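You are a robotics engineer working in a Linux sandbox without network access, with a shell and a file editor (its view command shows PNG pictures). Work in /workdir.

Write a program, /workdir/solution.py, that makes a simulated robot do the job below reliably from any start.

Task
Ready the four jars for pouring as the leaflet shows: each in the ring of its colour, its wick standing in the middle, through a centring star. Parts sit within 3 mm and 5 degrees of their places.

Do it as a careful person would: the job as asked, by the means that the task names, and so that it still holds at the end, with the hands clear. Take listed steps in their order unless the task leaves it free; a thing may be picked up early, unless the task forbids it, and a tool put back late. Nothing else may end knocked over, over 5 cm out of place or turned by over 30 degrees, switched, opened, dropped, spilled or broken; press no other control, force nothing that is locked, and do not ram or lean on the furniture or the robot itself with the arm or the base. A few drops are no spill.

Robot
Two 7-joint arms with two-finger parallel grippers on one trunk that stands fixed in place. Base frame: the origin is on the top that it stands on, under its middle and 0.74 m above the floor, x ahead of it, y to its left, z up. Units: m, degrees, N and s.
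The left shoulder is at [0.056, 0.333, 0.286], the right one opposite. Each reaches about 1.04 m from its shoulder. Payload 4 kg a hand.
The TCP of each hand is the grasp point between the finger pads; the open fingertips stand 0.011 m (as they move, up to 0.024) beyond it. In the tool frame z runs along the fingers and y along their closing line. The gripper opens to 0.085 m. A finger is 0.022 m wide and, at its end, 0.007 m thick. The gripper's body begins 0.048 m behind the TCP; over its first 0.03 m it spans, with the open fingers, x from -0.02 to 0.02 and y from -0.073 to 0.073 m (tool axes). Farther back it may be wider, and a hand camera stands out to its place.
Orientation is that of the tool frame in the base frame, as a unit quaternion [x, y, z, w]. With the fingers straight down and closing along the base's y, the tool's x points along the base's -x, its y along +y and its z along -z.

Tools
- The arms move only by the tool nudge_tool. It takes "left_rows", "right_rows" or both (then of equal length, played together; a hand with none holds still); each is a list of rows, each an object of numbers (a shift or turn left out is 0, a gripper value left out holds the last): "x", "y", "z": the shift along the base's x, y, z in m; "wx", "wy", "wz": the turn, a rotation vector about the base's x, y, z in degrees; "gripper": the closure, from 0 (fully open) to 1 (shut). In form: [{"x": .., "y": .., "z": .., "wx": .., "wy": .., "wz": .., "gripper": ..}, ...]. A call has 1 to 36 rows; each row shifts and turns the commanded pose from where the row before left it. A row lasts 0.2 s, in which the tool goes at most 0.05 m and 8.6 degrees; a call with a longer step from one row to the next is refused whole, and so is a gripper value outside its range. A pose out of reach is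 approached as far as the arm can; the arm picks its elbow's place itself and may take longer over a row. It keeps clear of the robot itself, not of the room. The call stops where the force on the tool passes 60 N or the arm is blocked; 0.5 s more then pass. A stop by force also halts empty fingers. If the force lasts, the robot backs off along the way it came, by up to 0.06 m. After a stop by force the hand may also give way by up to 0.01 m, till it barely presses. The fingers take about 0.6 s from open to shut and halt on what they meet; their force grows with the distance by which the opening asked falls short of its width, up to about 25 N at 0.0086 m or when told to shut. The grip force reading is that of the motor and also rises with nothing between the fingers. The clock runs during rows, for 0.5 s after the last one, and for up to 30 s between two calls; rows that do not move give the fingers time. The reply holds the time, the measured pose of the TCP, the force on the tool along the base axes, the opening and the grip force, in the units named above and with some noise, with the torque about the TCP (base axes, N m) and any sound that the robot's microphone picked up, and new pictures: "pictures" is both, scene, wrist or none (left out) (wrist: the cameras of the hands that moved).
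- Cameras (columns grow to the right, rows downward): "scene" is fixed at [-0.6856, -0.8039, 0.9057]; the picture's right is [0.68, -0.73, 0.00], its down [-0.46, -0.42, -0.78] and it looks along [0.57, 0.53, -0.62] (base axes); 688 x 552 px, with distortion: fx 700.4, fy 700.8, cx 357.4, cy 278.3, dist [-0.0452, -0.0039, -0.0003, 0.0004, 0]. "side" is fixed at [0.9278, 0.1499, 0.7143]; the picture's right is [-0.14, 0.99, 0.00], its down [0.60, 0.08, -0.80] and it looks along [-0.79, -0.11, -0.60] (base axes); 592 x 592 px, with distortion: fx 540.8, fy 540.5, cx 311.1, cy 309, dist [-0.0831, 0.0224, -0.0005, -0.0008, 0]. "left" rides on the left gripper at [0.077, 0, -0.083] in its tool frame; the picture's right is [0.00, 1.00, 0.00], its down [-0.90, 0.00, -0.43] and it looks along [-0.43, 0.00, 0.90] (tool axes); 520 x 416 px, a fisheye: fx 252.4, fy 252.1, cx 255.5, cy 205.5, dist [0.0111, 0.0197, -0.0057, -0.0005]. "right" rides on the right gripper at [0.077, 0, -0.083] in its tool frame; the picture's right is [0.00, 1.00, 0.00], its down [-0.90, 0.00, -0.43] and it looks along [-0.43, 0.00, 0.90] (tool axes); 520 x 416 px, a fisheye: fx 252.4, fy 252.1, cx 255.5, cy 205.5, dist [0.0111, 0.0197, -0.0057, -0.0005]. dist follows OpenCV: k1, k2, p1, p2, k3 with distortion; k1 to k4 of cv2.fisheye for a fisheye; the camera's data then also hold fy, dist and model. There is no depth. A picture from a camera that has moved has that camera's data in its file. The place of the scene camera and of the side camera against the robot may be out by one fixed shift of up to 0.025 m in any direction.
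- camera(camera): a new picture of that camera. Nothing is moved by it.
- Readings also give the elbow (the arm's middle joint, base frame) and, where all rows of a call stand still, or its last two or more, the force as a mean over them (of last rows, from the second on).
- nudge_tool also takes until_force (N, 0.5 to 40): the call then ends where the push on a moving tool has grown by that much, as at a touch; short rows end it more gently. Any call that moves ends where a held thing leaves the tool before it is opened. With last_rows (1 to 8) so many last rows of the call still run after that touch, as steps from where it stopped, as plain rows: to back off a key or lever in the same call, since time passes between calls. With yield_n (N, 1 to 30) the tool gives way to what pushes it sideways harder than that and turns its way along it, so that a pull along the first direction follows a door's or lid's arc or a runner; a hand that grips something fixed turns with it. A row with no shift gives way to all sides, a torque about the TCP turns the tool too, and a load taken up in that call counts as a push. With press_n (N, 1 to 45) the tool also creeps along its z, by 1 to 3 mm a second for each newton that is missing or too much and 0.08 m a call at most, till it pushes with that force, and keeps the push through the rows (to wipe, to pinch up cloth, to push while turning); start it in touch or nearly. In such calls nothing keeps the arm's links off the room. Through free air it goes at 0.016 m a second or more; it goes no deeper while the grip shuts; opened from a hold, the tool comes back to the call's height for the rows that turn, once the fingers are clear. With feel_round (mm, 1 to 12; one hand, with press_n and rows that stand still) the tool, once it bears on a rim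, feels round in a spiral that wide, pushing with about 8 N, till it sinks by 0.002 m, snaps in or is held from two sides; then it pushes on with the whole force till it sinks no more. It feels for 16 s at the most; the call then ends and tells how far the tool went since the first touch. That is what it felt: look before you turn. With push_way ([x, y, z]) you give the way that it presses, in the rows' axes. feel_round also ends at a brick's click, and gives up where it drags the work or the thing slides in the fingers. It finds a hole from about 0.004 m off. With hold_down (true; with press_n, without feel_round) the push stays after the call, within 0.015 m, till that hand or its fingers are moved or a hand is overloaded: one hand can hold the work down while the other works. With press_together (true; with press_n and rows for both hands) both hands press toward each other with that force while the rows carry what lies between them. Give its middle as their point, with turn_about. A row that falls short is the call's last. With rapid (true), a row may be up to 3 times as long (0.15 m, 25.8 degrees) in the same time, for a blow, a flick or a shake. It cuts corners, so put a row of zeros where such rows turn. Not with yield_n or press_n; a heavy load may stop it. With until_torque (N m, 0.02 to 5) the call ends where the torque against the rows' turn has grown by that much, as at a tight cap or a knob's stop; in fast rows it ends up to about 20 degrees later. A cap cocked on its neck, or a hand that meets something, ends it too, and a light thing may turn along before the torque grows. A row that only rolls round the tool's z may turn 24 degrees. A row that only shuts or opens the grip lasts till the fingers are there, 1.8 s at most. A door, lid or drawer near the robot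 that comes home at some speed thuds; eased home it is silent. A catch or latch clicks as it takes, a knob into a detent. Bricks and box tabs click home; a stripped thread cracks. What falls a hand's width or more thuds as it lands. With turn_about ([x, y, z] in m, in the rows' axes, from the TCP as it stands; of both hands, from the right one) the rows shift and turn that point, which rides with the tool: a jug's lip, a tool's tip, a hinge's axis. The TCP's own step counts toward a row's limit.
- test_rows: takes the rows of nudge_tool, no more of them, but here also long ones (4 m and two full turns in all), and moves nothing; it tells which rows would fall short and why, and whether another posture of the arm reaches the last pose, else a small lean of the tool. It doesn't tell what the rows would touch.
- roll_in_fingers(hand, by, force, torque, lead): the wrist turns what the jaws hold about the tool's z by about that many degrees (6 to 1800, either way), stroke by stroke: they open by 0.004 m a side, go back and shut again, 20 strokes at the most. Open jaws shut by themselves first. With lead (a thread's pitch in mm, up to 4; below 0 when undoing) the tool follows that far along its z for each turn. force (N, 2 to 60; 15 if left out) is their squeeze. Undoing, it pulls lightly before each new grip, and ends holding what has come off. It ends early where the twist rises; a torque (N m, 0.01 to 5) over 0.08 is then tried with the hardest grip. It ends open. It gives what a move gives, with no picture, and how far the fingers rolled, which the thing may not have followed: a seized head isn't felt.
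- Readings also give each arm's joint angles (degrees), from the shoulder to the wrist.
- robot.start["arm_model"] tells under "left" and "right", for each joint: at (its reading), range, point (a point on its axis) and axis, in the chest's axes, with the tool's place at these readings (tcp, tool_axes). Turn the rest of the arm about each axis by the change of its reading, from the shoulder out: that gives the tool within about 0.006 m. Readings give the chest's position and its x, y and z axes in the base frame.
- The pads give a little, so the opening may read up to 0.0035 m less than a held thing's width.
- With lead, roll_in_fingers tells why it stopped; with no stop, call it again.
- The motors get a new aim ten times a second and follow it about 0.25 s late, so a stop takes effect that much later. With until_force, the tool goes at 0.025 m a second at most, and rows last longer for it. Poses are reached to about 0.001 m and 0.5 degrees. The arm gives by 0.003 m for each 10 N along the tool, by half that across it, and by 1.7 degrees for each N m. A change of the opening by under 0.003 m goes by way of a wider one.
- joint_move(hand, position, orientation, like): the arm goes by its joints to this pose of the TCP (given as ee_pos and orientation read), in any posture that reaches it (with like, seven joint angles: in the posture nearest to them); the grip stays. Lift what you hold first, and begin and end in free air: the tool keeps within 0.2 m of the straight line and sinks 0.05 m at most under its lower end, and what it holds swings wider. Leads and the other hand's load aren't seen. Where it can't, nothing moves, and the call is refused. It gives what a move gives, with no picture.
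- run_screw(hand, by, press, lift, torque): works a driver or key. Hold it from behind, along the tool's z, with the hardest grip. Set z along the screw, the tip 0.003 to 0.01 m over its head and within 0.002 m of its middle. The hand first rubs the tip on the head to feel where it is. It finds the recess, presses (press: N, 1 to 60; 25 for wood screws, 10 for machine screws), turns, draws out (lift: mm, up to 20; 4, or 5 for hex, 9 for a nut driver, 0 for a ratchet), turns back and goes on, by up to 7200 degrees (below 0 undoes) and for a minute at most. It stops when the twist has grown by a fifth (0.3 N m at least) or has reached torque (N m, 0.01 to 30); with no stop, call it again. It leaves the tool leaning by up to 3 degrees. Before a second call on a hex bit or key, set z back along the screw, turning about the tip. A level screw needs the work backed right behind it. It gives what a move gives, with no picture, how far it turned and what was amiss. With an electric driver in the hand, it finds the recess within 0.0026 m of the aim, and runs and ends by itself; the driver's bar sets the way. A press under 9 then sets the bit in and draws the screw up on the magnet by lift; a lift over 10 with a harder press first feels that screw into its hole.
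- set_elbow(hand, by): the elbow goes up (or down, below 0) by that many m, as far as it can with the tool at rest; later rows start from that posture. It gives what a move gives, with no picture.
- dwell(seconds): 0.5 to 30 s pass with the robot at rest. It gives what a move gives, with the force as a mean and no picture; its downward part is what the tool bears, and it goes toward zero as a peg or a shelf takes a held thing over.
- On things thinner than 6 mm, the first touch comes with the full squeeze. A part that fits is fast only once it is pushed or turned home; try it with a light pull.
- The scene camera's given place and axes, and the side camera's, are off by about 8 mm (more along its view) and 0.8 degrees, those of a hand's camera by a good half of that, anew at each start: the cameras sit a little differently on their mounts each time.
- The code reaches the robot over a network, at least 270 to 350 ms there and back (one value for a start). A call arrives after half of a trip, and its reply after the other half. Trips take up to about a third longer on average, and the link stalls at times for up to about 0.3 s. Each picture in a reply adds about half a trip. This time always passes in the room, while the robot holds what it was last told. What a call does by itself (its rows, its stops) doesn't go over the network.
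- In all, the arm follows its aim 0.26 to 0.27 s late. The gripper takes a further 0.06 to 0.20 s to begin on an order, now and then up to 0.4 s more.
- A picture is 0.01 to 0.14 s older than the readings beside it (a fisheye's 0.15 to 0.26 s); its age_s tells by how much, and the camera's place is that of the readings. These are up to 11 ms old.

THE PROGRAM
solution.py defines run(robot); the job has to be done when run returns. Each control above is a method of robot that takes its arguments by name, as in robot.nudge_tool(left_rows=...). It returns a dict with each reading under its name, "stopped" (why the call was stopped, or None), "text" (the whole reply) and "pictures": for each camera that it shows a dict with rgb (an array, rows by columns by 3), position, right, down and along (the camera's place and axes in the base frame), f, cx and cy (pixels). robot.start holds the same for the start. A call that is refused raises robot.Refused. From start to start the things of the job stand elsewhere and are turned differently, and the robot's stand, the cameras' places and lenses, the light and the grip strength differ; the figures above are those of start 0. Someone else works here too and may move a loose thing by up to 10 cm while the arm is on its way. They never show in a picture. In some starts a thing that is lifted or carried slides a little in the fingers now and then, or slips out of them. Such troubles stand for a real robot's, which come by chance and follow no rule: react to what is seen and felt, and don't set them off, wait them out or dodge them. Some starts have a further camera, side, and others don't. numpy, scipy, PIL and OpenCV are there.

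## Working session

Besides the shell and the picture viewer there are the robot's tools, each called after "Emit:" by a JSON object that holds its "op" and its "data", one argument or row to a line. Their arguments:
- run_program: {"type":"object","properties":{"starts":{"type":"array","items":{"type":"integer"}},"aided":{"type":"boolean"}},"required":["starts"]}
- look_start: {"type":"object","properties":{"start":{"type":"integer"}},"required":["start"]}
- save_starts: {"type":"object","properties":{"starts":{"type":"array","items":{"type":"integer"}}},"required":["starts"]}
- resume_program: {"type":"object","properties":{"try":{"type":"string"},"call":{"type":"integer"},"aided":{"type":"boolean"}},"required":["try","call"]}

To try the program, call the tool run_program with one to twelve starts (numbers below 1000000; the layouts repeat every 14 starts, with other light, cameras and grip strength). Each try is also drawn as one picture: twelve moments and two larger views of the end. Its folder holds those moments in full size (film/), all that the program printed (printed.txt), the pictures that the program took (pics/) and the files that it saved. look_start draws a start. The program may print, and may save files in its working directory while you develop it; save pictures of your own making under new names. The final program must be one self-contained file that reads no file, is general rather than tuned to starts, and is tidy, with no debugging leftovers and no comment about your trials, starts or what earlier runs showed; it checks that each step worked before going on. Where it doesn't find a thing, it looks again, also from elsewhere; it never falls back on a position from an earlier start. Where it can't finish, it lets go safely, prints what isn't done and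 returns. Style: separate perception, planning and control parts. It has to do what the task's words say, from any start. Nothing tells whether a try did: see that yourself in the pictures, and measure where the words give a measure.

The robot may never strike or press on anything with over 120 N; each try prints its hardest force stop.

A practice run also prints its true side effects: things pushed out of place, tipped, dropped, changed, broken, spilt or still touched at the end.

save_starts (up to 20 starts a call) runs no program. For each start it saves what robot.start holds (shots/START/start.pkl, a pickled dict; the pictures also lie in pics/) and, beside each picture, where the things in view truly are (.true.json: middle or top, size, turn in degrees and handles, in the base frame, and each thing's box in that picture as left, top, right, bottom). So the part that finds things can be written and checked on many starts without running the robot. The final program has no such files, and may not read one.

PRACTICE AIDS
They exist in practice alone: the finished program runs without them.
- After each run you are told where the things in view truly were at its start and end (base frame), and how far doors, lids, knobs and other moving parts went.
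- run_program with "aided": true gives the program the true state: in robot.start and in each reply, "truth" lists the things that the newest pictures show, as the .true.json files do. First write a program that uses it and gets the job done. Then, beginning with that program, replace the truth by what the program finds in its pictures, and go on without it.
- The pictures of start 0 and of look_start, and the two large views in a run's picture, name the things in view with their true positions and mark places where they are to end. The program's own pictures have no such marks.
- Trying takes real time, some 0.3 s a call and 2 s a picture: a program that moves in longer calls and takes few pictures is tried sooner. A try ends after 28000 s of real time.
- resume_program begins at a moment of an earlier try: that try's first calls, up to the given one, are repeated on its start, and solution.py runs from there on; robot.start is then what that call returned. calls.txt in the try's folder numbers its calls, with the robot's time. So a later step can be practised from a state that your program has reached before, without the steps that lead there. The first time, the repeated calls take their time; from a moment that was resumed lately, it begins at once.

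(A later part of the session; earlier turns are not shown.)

```bash
cd /workdir && cat dev/p0_head.py dev/p1_perception.py
```

```text
"""Readies four candle jars for pouring: jars into their rings, wicks into the jars, stars over the wicks.

Perception fits models of the parts to the pictures, planning chooses grasps and clear routes,
control drives one arm, and the job ties them together and checks every step.
Lengths are in metres, angles in degrees, and places in the base frame unless a name says otherwise.
"""
import re
from collections import Counter
from contextlib import suppress
from dataclasses import dataclass, field, replace
from itertools import islice, product

import cv2
import numpy as np
from scipy.optimize import linear_sum_assignment
from scipy.sparse.csgraph import dijkstra
from scipy.spatial.transform import Rotation

# ======================================================================================
# Dimensions and geometry
# ======================================================================================

COLOURS = ("red", "orange", "green", "blue")        # along the jig's x, as on the leaflet
RING_PITCH, RING_INNER, RING_OUTER = 0.082, 0.028, 0.034
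PLATE_HALF, PLATE_TOP, RING_LIP, RING_TOP = (0.165, 0.045), 0.014, 0.0245, 0.026
BOARD_RADIUS, BOARD_TOP = 0.185, 0.009              # the boards that the parts wait on, to their corners
JAR_RADIUS, JAR_BORE, JAR_HEIGHT, JAR_FLOOR = 0.0268, 0.0242, 0.062, 0.007
WICK_HEIGHT, WICK_RADIUS, TAB_RADIUS, TAB_HEIGHT = 0.095, 0.0013, 0.0098, 0.002
STAR_HEIGHT, STAR_RADIUS, HUB_RADIUS, HOLE_RADIUS, FUNNEL_RADIUS = 0.026, 0.0335, 0.009, 0.0021, 0.0055
LUG_HEIGHT, SPOKE_TOP, SPOKE_HALF = 0.008, 0.012, 0.0035
SPOKES = (90.0, 210.0, 330.0)                       # the leaflet has one spoke square across the jig
HEIGHT = {"jar": JAR_HEIGHT, "wick": WICK_HEIGHT, "star": STAR_HEIGHT}
WIDTH = {"jar": 2 * JAR_RADIUS, "wick": 2 * WICK_RADIUS, "star": 2 * HUB_RADIUS}

FULL_OPENING, FINGER_HALF = 0.085, 0.011
UPPER_ARM, FOREARM, HAND_LENGTH = 0.421, 0.314, 0.3095
CAMERA_IN_TOOL = np.array([0.077, 0.0, -0.083])
UP = np.array([0.0, 0.0, 1.0])


def wrap(angle, period=360.0):
    return (angle + period / 2) % period - period / 2


def unit(v):
    return v / (np.linalg.norm(v, axis=-1, keepdims=True) + 1e-12)


def toward(angle):
    """Level unit vectors at these headings."""
    a = np.radians(angle)
    return np.stack([np.cos(a), np.sin(a), np.zeros_like(a)], -1)


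def bearing(v):
    return np.degrees(np.arctan2(v[..., 1], v[..., 0]))


def level_distance(a, b):
    return np.linalg.norm((a - b)[..., :2], axis=-1)


def turn(rotation_vector):
    return Rotation.from_rotvec(np.array(rotation_vector, float), degrees=True).as_matrix()


def yawed(angle):
    return turn(np.multiply.outer(angle, UP))


def turn_between(start, end):
    return Rotation.from_matrix(end @ start.T).as_rotvec(degrees=True)


def tool_axes(heading, lean):
    """Tool axes (columns) with the camera's side toward `heading` and the fingers leaning that way by `lean`."""
    heading, lean = np.broadcast_arrays(heading, lean)
    out, t = toward(heading), np.radians(lean)[..., None]
    x, z = out * np.cos(t) + UP * np.sin(t), out * np.sin(t) - UP * np.cos(t)
    return np.stack([x, np.cross(z, x), z], -1)


def fingertip(opening):
    """How far the fingertips stand beyond the TCP."""
    return np.sqrt(0.057 ** 2 - (opening / 2 - 0.006) ** 2) - 0.0327


def segment_distance(points, a, b):
    along = np.clip((points - a) @ (b - a) / ((b - a) @ (b - a) + 1e-12), 0, 1)
    return np.linalg.norm(points - a - along[..., None] * (b - a), axis=-1)


@dataclass(eq=False)
class Part:
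    """A jar, wick or star (origin: the middle of its foot, z along its axis), or the jig."""
    kind: str
    pos: np.ndarray
    axes: np.ndarray = field(default_factory=lambda: np.eye(3))
    colour: str = ""
    score: float = 0.0

    @property
    def yaw(self):
        return float(bearing(self.axes[:, 0]))

    @property
    def tilt(self):
        return float(np.degrees(np.arccos(np.clip(self.axes[2, 2], -1, 1))))

    @property
    def fallen(self):
        return self.tilt > 60

    @property
    def aspect(self):
        return f"fallen {self.kind}" if self.fallen else self.kind

    @property
    def middle(self):
        return self.at(HEIGHT[self.kind] / 2)

    def at(self, height):
        return self.pos + self.axes[:, 2] * height

    def seen_from(self, origin, axes):
        return replace(self, pos=(self.pos - origin) @ axes, axes=axes.T @ self.axes)

    def carried_by(self, origin, axes):
        return replace(self, pos=origin + axes @ self.pos, axes=axes @ self.axes)


def ring_centre(jig, colour):
    """The middle of a ring, on the jig's plate."""
    return jig.at(PLATE_TOP) + jig.axes[:, 0] * RING_PITCH * (COLOURS.index(colour) - 1.5)


def hold_point(part):
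    """The point that goes between the pads: on the part's axis, or on the first spoke of a fallen star."""
    if part.fallen:
        return part.pos + part.axes @ {"jar": (0, 0.005, 0.031), "wick": (0, 0, 0.03), "star": (0, 0.026, 0.008)}[part.kind]
    return part.at({"jar": 0.043, "wick": 0.077, "star": 0.019}[part.kind])


def grip_width(part):
    return 2 * SPOKE_HALF if part.kind == "star" and part.fallen else WIDTH[part.kind]


class Setback(Exception):
    """A step did not work out."""


# ======================================================================================
# Perception
# ======================================================================================

PLAN_STEP, PLAN_REACH = 0.005, 1.2  # of the pictures that are redrawn as seen from above
RING_HUES = {"red": 25, "orange": 62, "green": 190, "blue": 250}
BOARD_HUE = 220
JAR_TINTS = {"red": (0.27, 0.05, 0), "orange": (0.03, 0.13, 0), "green": (-0.26, -0.1, 0), "blue": (-0.11, -0.21, 0)}
FALLEN = {"jar": [90], "wick": [95], "star": [132, 180]}                       # the tilts at which parts can lie
FOUND = {"jar": 0.58, "wick": 0.45, "star": 0.42, "ring": 0.5, "jig": 0.55,    # least agreement, anywhere
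         "fallen jar": 0.45, "fallen wick": 0.58, "fallen star": 0.42}
IN_PLACE = {"jar": 0.45, "wick": 0.38, "star": 0.28}                           # on the jig
PRESENT = 0.28                                                                 # and where a thing was seen before


def edge_field(image):
    """Thin colour edges as (cos, sin) of twice their normal's angle, about 1 long wherever an edge is distinct."""
    gx, gy = (cv2.Scharr(image, cv2.CV_32F, *order, scale=1 / 32) for order in ((1, 0), (0, 1)))
    a, b = (gx * gx - gy * gy).sum(2), 2 * (gx * gy).sum(2)
    power = np.hypot(a, b)
    angle = np.arctan2(b, a) / 2
    rows, columns = np.indices(power.shape, np.float32)
    crest = np.ones(power.shape, bool)
    for side in (-1, 1):
        crest &= power >= cv2.remap(power, columns + side * np.cos(angle), rows + side * np.sin(angle), cv2.INTER_LINEAR)
    return np.dstack([a, b]) * (crest / (power + 0.018 ** 2))[..., None]


def spread(edges, blur):
    soft = cv2.GaussianBlur(edges, (0, 0), blur) * np.float32(2.5 * blur)
    return soft / np.maximum(1, np.linalg.norm(soft, axis=2, keepdims=True)) ** 0.7


def pick_pixels(image, pixels):
    flat = np.asarray(pixels, np.float32).reshape(-1, pixels.shape[-2], 2)
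    return cv2.remap(image, flat, None, cv2.INTER_LINEAR).reshape(pixels.shape[:-1] + image.shape[2:])


class View:
    """A picture with its camera. For a hand camera, `tool` is the TCP's place, its axes and the opening."""

    def __init__(self, picture, mount=None, tool=None):
        self.picture, self.tool = picture, tool
        self.rgb = np.ascontiguousarray(picture["rgb"][..., :3], np.uint8)
        self.eye = np.array(picture["position"], float)
        self.axes = np.array([picture["right"], picture["down"], picture["along"]], float).T
        self._fields = {}
        if tool:
            self.remount(mount)
        red, green, blue = np.moveaxis(np.log(self.rgb + np.float32(25)), 2, 0)
        self.shades = np.dstack([(red + green + blue) / 3, red - green, (red + green) / 2 - blue])
        self.visible = self._unhidden()

    def remount(self, mount):
        """Puts the camera on the tool; `mount` is its place and rotation vector in the tool frame."""
        origin, axes, _ = self.tool
        self.eye, self.axes = origin + axes @ mount[:3], axes @ turn(mount[3:])

    def _unhidden(self):
        mask = np.pad(np.ones(np.subtract(self.rgb.shape[:2], 6), np.float32), 3)
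        if self.tool:
            origin, axes, opening = self.tool
            rows, columns = np.indices(mask.shape)
            mask[np.hypot(columns - self.picture["cx"], rows - self.picture["cy"]) > 1.06 * self.picture["f"]] = 0
            half, tip = opening / 2, fingertip(opening)
            sections = [(0.012, half, half + 0.012, tip + 0.001), (0.012, half, half + 0.017, tip - 0.034),
                        (0.02, half, half + 0.032, tip - 0.038), (0.022, 0.004, half + 0.06, -0.06),
                        (0.04, 0, 0.09, -0.064), (0.04, 0, 0.09, -0.08)]
            for side in (-1, 1):
                for pair in zip(sections, sections[1:]):
                    corners = [(x, side * y, z) for wide, *ys, z in pair for x in (-wide, wide) for y in ys]
                    pixels = self.project(origin + np.array(corners) @ axes.T).round().astype(np.int32)
                    cv2.fillConvexPoly(mask, cv2.convexHull(pixels), 0)
        return mask

    def project(self, points):
        picture, k = self.picture, np.float32(self.picture["dist"])
        x, y, z = np.moveaxis(np.float32(points - self.eye) @ np.float32(self.axes), -1, 0)
        if picture["model"] == "fisheye":
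            radius = np.sqrt(x * x + y * y + 1e-12)
            angle = np.arctan2(radius, z)
            s = angle * angle
            scale = angle * (1 + s * (k[0] + s * (k[1] + s * (k[2] + s * k[3])))) / radius
            scale = np.where(angle < 1.6, scale, 3 / radius)
        else:
            z = np.maximum(z, 0.01)
            s = np.minimum((x * x + y * y) / (z * z), 1.2)
            scale = (1 + s * (k[0] + s * (k[1] + s * k[4]))) / z
        return np.stack([x * scale * picture["f"] + picture["cx"], y * scale * picture["fy"] + picture["cy"]], -1)

    def sees(self, points):
        return pick_pixels(self.visible, self.project(np.atleast_2d(points))) > 0.5

    def shows(self, part, within):
        points = part.pos + OUTLINES[part.aspect][:, :3] @ part.axes.T
        return np.linalg.norm(part.pos - self.eye) < within and self.sees(points).mean() > 0.9

    def edges(self, blur):
        """The edge field at twice the picture's resolution, spread by `blur` pixels, with the visible area."""
        if not self._fields:
            large = cv2.GaussianBlur(cv2.resize(self.shades, None, fx=2, fy=2, interpolation=cv2.INTER_CUBIC), (0, 0), 1.1)
            self._fields[0] = edge_field(2 * large)
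        if blur not in self._fields:
            visible = cv2.resize(self.visible, None, fx=2, fy=2)[..., None]
            self._fields[blur] = np.dstack([spread(self._fields[0] * visible, 2 * blur) * visible, visible])
        return self._fields[blur]

    def tints(self, points):
        """The colours at points as level vectors (direction: hue, length: strength), without the camera's cast."""
        pixels = self.project(points)
        lit = self.shades[(self.visible > 0) & (self.shades[..., 0] > np.log(110))][::7, 1:]
        cast = np.zeros(2)
        for width in (0.3, 0.2, 0.15):
            cast = np.median(np.vstack([cast, lit[np.linalg.norm(lit - cast, axis=1) < width]]), axis=0)
        tints = (pick_pixels(self.shades, pixels)[..., 1:] - cast) * pick_pixels(self.visible, pixels)[..., None]
        return tints @ np.eye(2, 3)


def lattice(centre, reach, step):
    ticks = np.arange(-round(reach / step), round(reach / step) + 1) * step
    x, y = np.meshgrid(ticks, ticks)
    return centre + np.dstack([x, y, 0 * x])


def likeness(tints, hue, least, most=9.0):
    """From 0 to 1: whether tints have this hue, with a strength in the range."""
    strength = np.linalg.norm(tints, axis=-1)
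    near = np.clip(2 - np.abs(wrap(bearing(tints) - hue)) / 20, 0, 1)
    return np.float32(near * np.clip(2 * strength / least - 1, 0, 1) * np.clip(4 - 3 * strength / most, 0, 1))


def mean_round(plan, inner, outer):
    radius = np.linalg.norm(lattice(0, outer, PLAN_STEP), axis=-1)
    kernel = np.float32((radius >= inner) & (radius <= outer))
    return cv2.filter2D(plan, -1, kernel / kernel.sum(), borderType=cv2.BORDER_CONSTANT)


def spot_boards(views):
    """The rough middles of the blue-grey boards, the most distinct first."""
    points = lattice(UP * BOARD_TOP, PLAN_REACH, PLAN_STEP)
    plans = [likeness(view.tints(points), BOARD_HUE, 0.12, 0.45) for view in views]
    match = np.max([mean_round(plan, 0, 0.15) - 2 * mean_round(plan, BOARD_RADIUS, 0.22) for plan in plans], axis=0)
    boards = []
    while match.max() > 0.25:
        boards.append(Part("board", points[np.unravel_index(match.argmax(), match.shape)], score=match.max()))
        match[level_distance(points, boards[-1].pos) < 0.24] = 0
    return boards


def spot_jig(view):
    """The jig's rough pose, from the row of its coloured rings."""
    points = lattice(UP * RING_LIP, PLAN_REACH, PLAN_STEP)
    tints = view.tints(points)
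    plans = [likeness(tints, RING_HUES[colour], 0.35) for colour in COLOURS]
    rings = [np.clip(mean_round(plan, RING_INNER - 0.001, RING_OUTER + 0.001) - 1.5 * mean_round(plan, 0, 0.012), 0, 0.6)
             for plan in plans]
    best = Part("jig", np.zeros(3))
    for yaw in range(0, 360, 3):
        shifts = np.outer(1.5 - np.arange(4), toward(yaw)[1::-1] * RING_PITCH / PLAN_STEP).round().astype(int)
        match = sum(np.roll(ring, shift, (0, 1)) for ring, shift in zip(rings, shifts)) / 2.4
        if match.max() > best.score:
            place = points[np.unravel_index(match.argmax(), match.shape)] * [1, 1, 0]
            best = Part("jig", place, yawed(yaw), score=float(match.max()))
    return best


# An outline is an array of rows [point, tangent, bulge, wall, weight]. The edge is seen `bulge` to the side of
# the point, square to the tangent and the line of sight, which gives the silhouette of round things. Where the
# wall under the edge (on the tangent's right) faces the camera, the outline drops to that wall's foot.

def circle(radius, height, count, x=0.0, wall=0.0, sense=1):
    angles = np.arange(count) * 360 / count
    return np.column_stack([toward(angles) * radius + [x, 0, height], toward(angles + 90 * sense),
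                            np.tile([0, wall, 1], (count, 1))])


def line(start, end, count, bulge=0.0, weight=1.0):
    points = np.linspace(start, end, count)
    return np.column_stack([points, np.tile([*unit(np.subtract(end, start)), bulge, 0, weight], (count, 1))])


def flanks(radius, low, high, count, weight=1.0):
    return np.vstack([line(UP * low, UP * high, count, side * radius, weight) for side in (-1, 1)])


def overrun(radius, length, count):
    """Counts against edges that run on past a part's ends, as those of the boards do."""
< truncated lines 339-359 >
...tack([circle(TAB_RADIUS, TAB_HEIGHT / 2, 28), flanks(WICK_RADIUS, 0.012, WICK_HEIGHT - 0.002, 18),
                       circle(WICK_RADIUS, WICK_HEIGHT, 6)]),
    "star": np.vstack([spokes(SPOKE_TOP), circle(HUB_RADIUS, STAR_HEIGHT - 0.0005, 20),
                       circle(HOLE_RADIUS, STAR_HEIGHT, 10)]),
    "fallen jar": np.vstack([circle(JAR_RADIUS, JAR_HEIGHT, 30), circle(JAR_BORE, JAR_HEIGHT, 30), circle(JAR_RADIUS, 0, 30),
                             flanks(JAR_RADIUS, 0.003, JAR_HEIGHT - 0.003, 21), overrun(JAR_RADIUS, JAR_HEIGHT, 6)]),
    "fallen wick": np.vstack([circle(TAB_RADIUS, TAB_HEIGHT / 2, 24), flanks(WICK_RADIUS, 0.012, WICK_HEIGHT - 0.002, 21),
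                              circle(WICK_RADIUS, WICK_HEIGHT, 3), overrun(WICK_RADIUS, WICK_HEIGHT, 6)]),
    "fallen star": np.vstack([spokes(LUG_HEIGHT), circle(FUNNEL_RADIUS, LUG_HEIGHT, 18)] + [
        line(toward(a) * 0.04 + UP * LUG_HEIGHT, toward(a) * 0.06 + UP * LUG_HEIGHT, 6, weight=-3) for a in SPOKES]),
    "tab": circle(TAB_RADIUS, TAB_HEIGHT / 2, 28),
    "wick tip": np.vstack([flanks(WICK_RADIUS, WICK_HEIGHT - 0.019, WICK_HEIGHT - 0.002, 8),
                           circle(WICK_RADIUS, WICK_HEIGHT, 6)]),
    "ring": ring(0.0),
    "jig": np.vstack([ring((i - 1.5) * RING_PITCH) for i in range(4)]),
}
HULLS = {
    "jar": np.vstack([circle(JAR_RADIUS, height, 24) for height in (0, JAR_HEIGHT)])[:, :3],
    "wick": np.vstack([circle(TAB_RADIUS, 0, 24), circle(WICK_RADIUS, WICK_HEIGHT, 8)])[:, :3],
    "star": np.vstack([spokes(0), spokes(SPOKE_TOP), circle(HUB_RADIUS, STAR_HEIGHT, 24)])[:, :3],
}


def underside(part):
    return part.pos[2] + (HULLS[part.kind] @ part.axes[2]).min()


def traced(view, outline, positions, axes):
    """An outline's pixels, and its directions there, for many poses."""
    points = positions[:, None] + outline[:, :3] @ np.swapaxes(axes, 1, 2)
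    tangents = outline[:, 3:6] @ np.swapaxes(axes, 1, 2)
    if outline[:, 6].any():
        points = points + outline[:, 6:7] * unit(np.cross(tangents, points - view.eye))
    if outline[:, 7].any():
        up = axes[:, None, :, 2]
        points = points - up * outline[:, 7:8] * ((np.cross(tangents, up) * (view.eye - points)).sum(-1, keepdims=True) > 0)
    pixels = view.project(points)
    return pixels, view.project(points + 0.001 * tangents) - pixels


def agreement(views, outline, positions, axes, blur):
    """How well the views' edges follow an outline at each pose: about 0 by chance and 1 at best."""
    total, seen, expected = 0, 0, outline[:, 8] > 0
    for view in views:
        pixels, ways = traced(view, outline, positions, axes)
        facing = np.abs((unit(positions - view.eye) * axes[:, :, 2]).sum(-1, keepdims=True))
        worth = np.maximum(outline[:, 5], np.clip(facing / 0.45, 0.3, 1))       # flat shapes seen edge-on tell little
        a, b, visible = np.moveaxis(pick_pixels(view.edges(blur), 2 * pixels + 0.5), -1, 0) * np.float32(worth)
        u, v = np.moveaxis(ways, -1, 0)
        total -= ((a * (u * u - v * v) + b * 2 * u * v) / (u * u + v * v + 1e-6)) @ outline[:, 8]
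        seen += visible[:, expected].sum(1)
    return total / np.maximum(seen, 0.7 * expected.sum() * len(views))


def score(views, part, outline=None):
    outline = OUTLINES[part.aspect] if outline is None else outline
    return float(agreement(views, outline, part.pos[None], part.axes[None], 0.8)[0])


def freedoms(shift, lift=0.0, tilt=0.0, spin=0.0):
    """The ways in which a fit may move a part: rows of [shift, turn], each of its likely size."""
    sizes = np.array([shift, shift, lift, tilt, tilt, spin])
    return np.diag(sizes)[sizes > 0]


def fit(views, part, ways, outline=None, effort=1):
    """Moves a part along the given freedoms, turning about a point on its axis, till it best fits the views."""
    outline = OUTLINES[part.aspect] if outline is None else outline
    pivot = outline[:, 2].mean()
    random = np.random.default_rng(0)

    def placed(amounts):
        moves = amounts @ ways
        axes = turn(moves[:, 3:]) @ part.axes
        return part.at(pivot) + moves[:, :3] - axes[:, :, 2] * pivot, axes

    count = effort * (25 * len(ways) ** 2 // 2 + 20)
    best, scatter = np.zeros(len(ways)), np.eye(len(ways))
    for number, blur in enumerate((2.0, 2.0, 2.0, 0.8, 0.8, 0.8, 0.8)):
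        amounts = np.vstack([best, random.multivariate_normal(best, scatter, count * (1 if number else 3))])
        amounts = amounts[np.abs(amounts).max(1) <= 3]
        elite = amounts[np.argsort(-agreement(views, outline, *placed(amounts), blur))[:count // 8]]
        weights = np.arange(len(elite), 0, -1.0) ** 2
        best = np.average(elite, axis=0, weights=weights) if blur < 1 else elite[0]
        scatter = np.atleast_2d(np.cov(elite.T, aweights=weights)) + 0.06 * scatter
    positions, axes = placed(best[None])
    part = replace(part, pos=positions[0], axes=axes[0])
    return replace(part, score=score(views, part, outline))


def resting(kind, tilt=0.0):
    """A part on the plane z = 0, tilted so that its y rises, with the middle of its outline over the origin."""
    part = Part(kind, np.zeros(3), turn([tilt, 0, 0]))
    return replace(part, pos=-part.at(OUTLINES[part.aspect][:, 2].mean()) * [1, 1, 0] - UP * underside(part))


def search(view, model, centre, reach, count, outline=None):
    """The likeliest places and headings, in one view, of a part that rests like the model near `centre`."""
    places = lattice(centre, reach, 0.003).reshape(-1, 3)
    places = places[level_distance(places, centre) <= reach]
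    places = places[view.sees(places)]
    if not len(places):
        return []
    outline = OUTLINES[model.aspect] if outline is None else outline
    yaws = np.arange(*((0, 360, 8) if 1 < model.tilt < 179 else {"star": (0, 120, 12), "jig": (-40, 41, 2)}.get(model.kind, [1])))
    spin = 3.0 * (len(yaws) > 1)

    def rate(places, yaws, outline, blur):
        return agreement([view], outline, places + yawed(yaws) @ model.pos, yawed(yaws) @ model.axes, blur)

    rough = np.array([rate(places, [yaw], outline[::3], 2.0) for yaw in yaws])
    likely = np.argsort(-rough.max(0))[:1200]
    poses = np.column_stack([places, yaws[rough.argmax(0)]])[likely]
    scores, random = np.zeros(len(poses)), np.random.default_rng(0)
    for size in np.linspace(1, 0.3, 12):
        trials = poses + size * random.normal(0, [0.0012, 0.0012, 0, spin], poses.shape)
        rated = rate(trials[:, :3], trials[:, 3], outline, 0.8)
        poses, scores = np.where((rated > scores)[:, None], trials, poses), np.maximum(rated, scores)
    found = []
    for _ in range(count):
        best = poses[scores.argmax()]
        scores[(level_distance(poses, best) < 0.012) & (np.abs(wrap(poses[:, 3] - best[3])) < 130)] = -1
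        found.append(fit([view], model.carried_by(best[:3], yawed(best[3])), freedoms(0.0015, spin=spin), outline))
    return found


def overlap(part, other):
    return level_distance(part.middle, other.middle) < (WIDTH[part.kind] + WIDTH[other.kind]) / 3 + 0.016


def has_gone(views, part):
    """Whether the views that would show a part no longer do."""
    views = [view for view in views if view.shows(part, 0.33)]
    return bool(views) and all(fit([view], part, freedoms(0.001)).score < PRESENT for view in views)


def distinct(parts):
    """The parts, best first, without those that would overlap a better one."""
    kept = []
    for part in sorted(parts, key=lambda p: -p.score):
        if not any(overlap(part, other) for other in kept):
            kept.append(part)
    return kept


def calibrate(views, marks, stated):
    """The hand camera's mount that brings the sightings of standing marks in all views together."""
    mount = np.zeros(6)
    sizes = np.array([0.004, 0.004, 0.006, 0.5, 0.5, 0.5] + [0.01] * 2 * len(marks))
    heights = [OUTLINES[mark.kind][:, 2].mean() for mark in marks]
    for doubt in (0.004, 0.001):
        sightings = []
        for view in views:
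            seen = {i: fit([view], mark, freedoms(doubt, spin=2 * (mark.kind == "star")))
                    for i, mark in enumerate(marks) if view.shows(mark, 0.48)}
            sure = [i for i in seen if seen[i].score > FOUND[marks[i].kind]]
            sightings.append((view, sure, view.project(np.reshape([seen[i].at(heights[i]) for i in sure], (-1, 3)))))
        points = np.array([mark.at(height) for mark, height in zip(marks, heights)])

        def misses(x):
            for view in views:
                view.remount(stated + x[:6])
            moved = points + x[6:].reshape(-1, 2) @ np.eye(2, 3)
            return np.vstack([view.project(moved[sure]) - pixels for view, sure, pixels in sightings]).ravel()

        x = np.concatenate([mount, np.zeros(2 * len(marks))])
        for noise in (8, 3, 1, 0.5, 0.5, 0.5):
            miss = misses(x)
            slopes = np.array([misses(x + step) - miss for step in np.diag(sizes)])
            weighted = slopes * 2 / (noise ** 2 + miss ** 2)
            x -= sizes * np.linalg.solve(weighted @ slopes.T + np.eye(len(x)), weighted @ miss + x / sizes)
        mount, agreeing = x[:6], (np.abs(misses(x)) < 1).sum() // 2
        marks = [replace(mark, pos=mark.pos + [*shift, 0]) for mark, shift in zip(marks, x[6:].reshape(-1, 2))]
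    return stated + mount, agreeing - len(marks)


def locate(views, guess, eye):
    """Where a part that was seen from `eye` really is: on a level surface if that fits, or else any way round."""
    spin = 3 * (guess.kind == "star" or guess.tilt > 1)
    height = OUTLINES[guess.aspect][:, 2].mean()
    sight = unit(guess.at(height) - eye)
    loose = fit(views, guess, np.vstack([freedoms(0.001, 0, 5, spin), [*sight * 0.006, 0, 0, 0]]))
    rises = np.array([0.0, BOARD_TOP, PLATE_TOP, PLATE_TOP + JAR_FLOOR, underside(guess)]) - underside(guess)
    level = max((fit(views, replace(guess, pos=guess.pos + sight * rise / sight[2]), freedoms(0.002, spin=spin)) for rise in set(rises.round(6))),
                key=lambda part: part.score + 0.03 * np.isclose(part.pos[2], guess.pos[2]))
    apart = abs(loose.tilt - level.tilt) > 4 or abs(loose.pos[2] - level.pos[2]) > 0.004
    return loose if apart and loose.score > level.score + 0.08 else level


def rim_tint(views, jar):
    rim = jar.pos + circle((JAR_RADIUS + JAR_BORE) / 2, JAR_HEIGHT, 60)[:, :3] @ jar.axes.T
    return np.median(np.vstack([view.tints(rim)[view.sees(rim)] for view in views]), axis=0)


def name_colours(views, jars, colours, limit=np.inf):
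    """The jars, each with that one of the colours which suits its rim."""
    tints = np.reshape([rim_tint(views, jar) for jar in jars], (-1, 1, 3))
    misfit = ((tints - np.reshape([JAR_TINTS[colour] for colour in colours], (-1, 3))) ** 2).sum(-1)
    return [replace(jars[i], colour=colours[j]) for i, j in zip(*linear_sum_assignment(misfit)) if misfit[i, j] < limit]


def rim_darkness(views, jar):
    """How much darker the rim is than the opening inside it, in the view that faces the jar's mouth best."""
    view = max(views, key=lambda view: unit(view.eye - jar.middle) @ jar.axes[:, 2])
    radii = (JAR_BORE - 0.005, (JAR_BORE + JAR_RADIUS) / 2)
    points = jar.pos + np.array([circle(radius, JAR_HEIGHT, 60)[:, :3] for radius in radii]) @ jar.axes.T
    inside, rim = pick_pixels(view.shades, view.project(points))[..., 0]
    return np.median(inside - rim)


def right_way_round(views, jar):
    """A lying jar with its mouth at the end that shows a rim."""
    reverse = replace(jar, pos=jar.at(JAR_HEIGHT), axes=jar.axes * [-1, 1, -1])
    return max((jar, reverse), key=lambda option: rim_darkness(views, option))


def find_parts(views, models, centre, reach, leniency=0.0):
    """The parts near `centre` that rest like one of the models and that the views agree on."""
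    found = [locate(views, guess, view.eye) for model in models for view in views
             for guess in search(view, model, centre, reach, 8 if reach > 0.1 else 3) if guess.score > 0.3]
    return distinct(part for part in found if part.score > FOUND[part.aspect] - leniency
                    and (part.aspect != "wick" or score(views, part, OUTLINES["tab"]) > PRESENT))


def spot_layout(views):
    """The jig and the boards beside it, roughly; the last view counts most."""
    jigs = [spot_jig(view) for view in views]
    jig = jigs[-1] if jigs[-1].score > 0.8 else max(jigs, key=lambda jig: jig.score)
    if jig.score < 0.55:
        return None, spot_boards(views)[:2]
    return jig, [board for board in spot_boards(views) if level_distance(board.pos, jig.pos) < 0.65][:2]


def jig_outline(filled):
    """The jig's outline when jars stand in the rings of these colours."""
    return np.vstack([OUTLINES["jar" if colour in filled else "ring"]
                      + np.pad([(i - 1.5) * RING_PITCH, 0, PLATE_TOP * (colour in filled)], (0, 6))
                      for i, colour in enumerate(COLOURS)])


def see_in_place(view, goal, jar):
    """The part near its goal, measured against its jar's rim; a star counts only with a wick standing out of it."""
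    rim = fit([view], jar, freedoms(0.0015))
    if goal.kind == "jar":
        return rim
    part = fit([view], goal, freedoms(0.002, spin=4 * (goal.kind == "star")))
    scores = [part.score, rim.score]
    if goal.kind == "star":
        wick = Part("wick", np.append(part.pos[:2], jar.at(JAR_FLOOR)[2]))
        scores.append(fit([view], wick, freedoms(0.0008), OUTLINES["wick tip"]).score)
    return replace(part, pos=part.pos + jar.pos - rim.pos, score=min(scores))


class Grip:
    """How a part sits in the fingers. So close to the camera only changes are trusted, against the first view."""

    def __init__(self, view, part):
        origin, axes, _ = view.tool
        self.origin = part
        centred = replace(part, pos=part.pos - axes[:, 1] * ((hold_point(part) - origin) @ axes[:, 1]))
        seen = fit([view], centred, freedoms(0.0013, 0.001, spin=4 * (part.kind == "star")), effort=5)
        if seen.score < PRESENT:
            seen = centred
        self.bias = (seen.pos - centred.pos) @ axes
        self.part = replace(centred, axes=seen.axes).seen_from(origin, axes)

    def follow(self, view):
        """Takes up the simplest slip between the pads that explains the view."""
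        origin, axes, _ = view.tool
        origin = origin + axes @ self.bias
        expected = self.part.carried_by(origin, axes)
        slide = np.pad([axes[:, 0] * 0.002, UP * HEIGHT[expected.kind] / 10], ((0, 0), (0, 3)))
        swing = np.vstack([slide, [0, 0, 0, *axes[:, 1] * 6]])
        options = [replace(expected, score=score([view], expected))]
        options += [fit([view], expected, ways, effort=3) for ways in (slide, swing)]
        best = options[np.argmax([option.score - 0.08 * i for i, option in enumerate(options)])]
        if best.score > PRESENT:
            self.part = best.seen_from(origin, axes)
```

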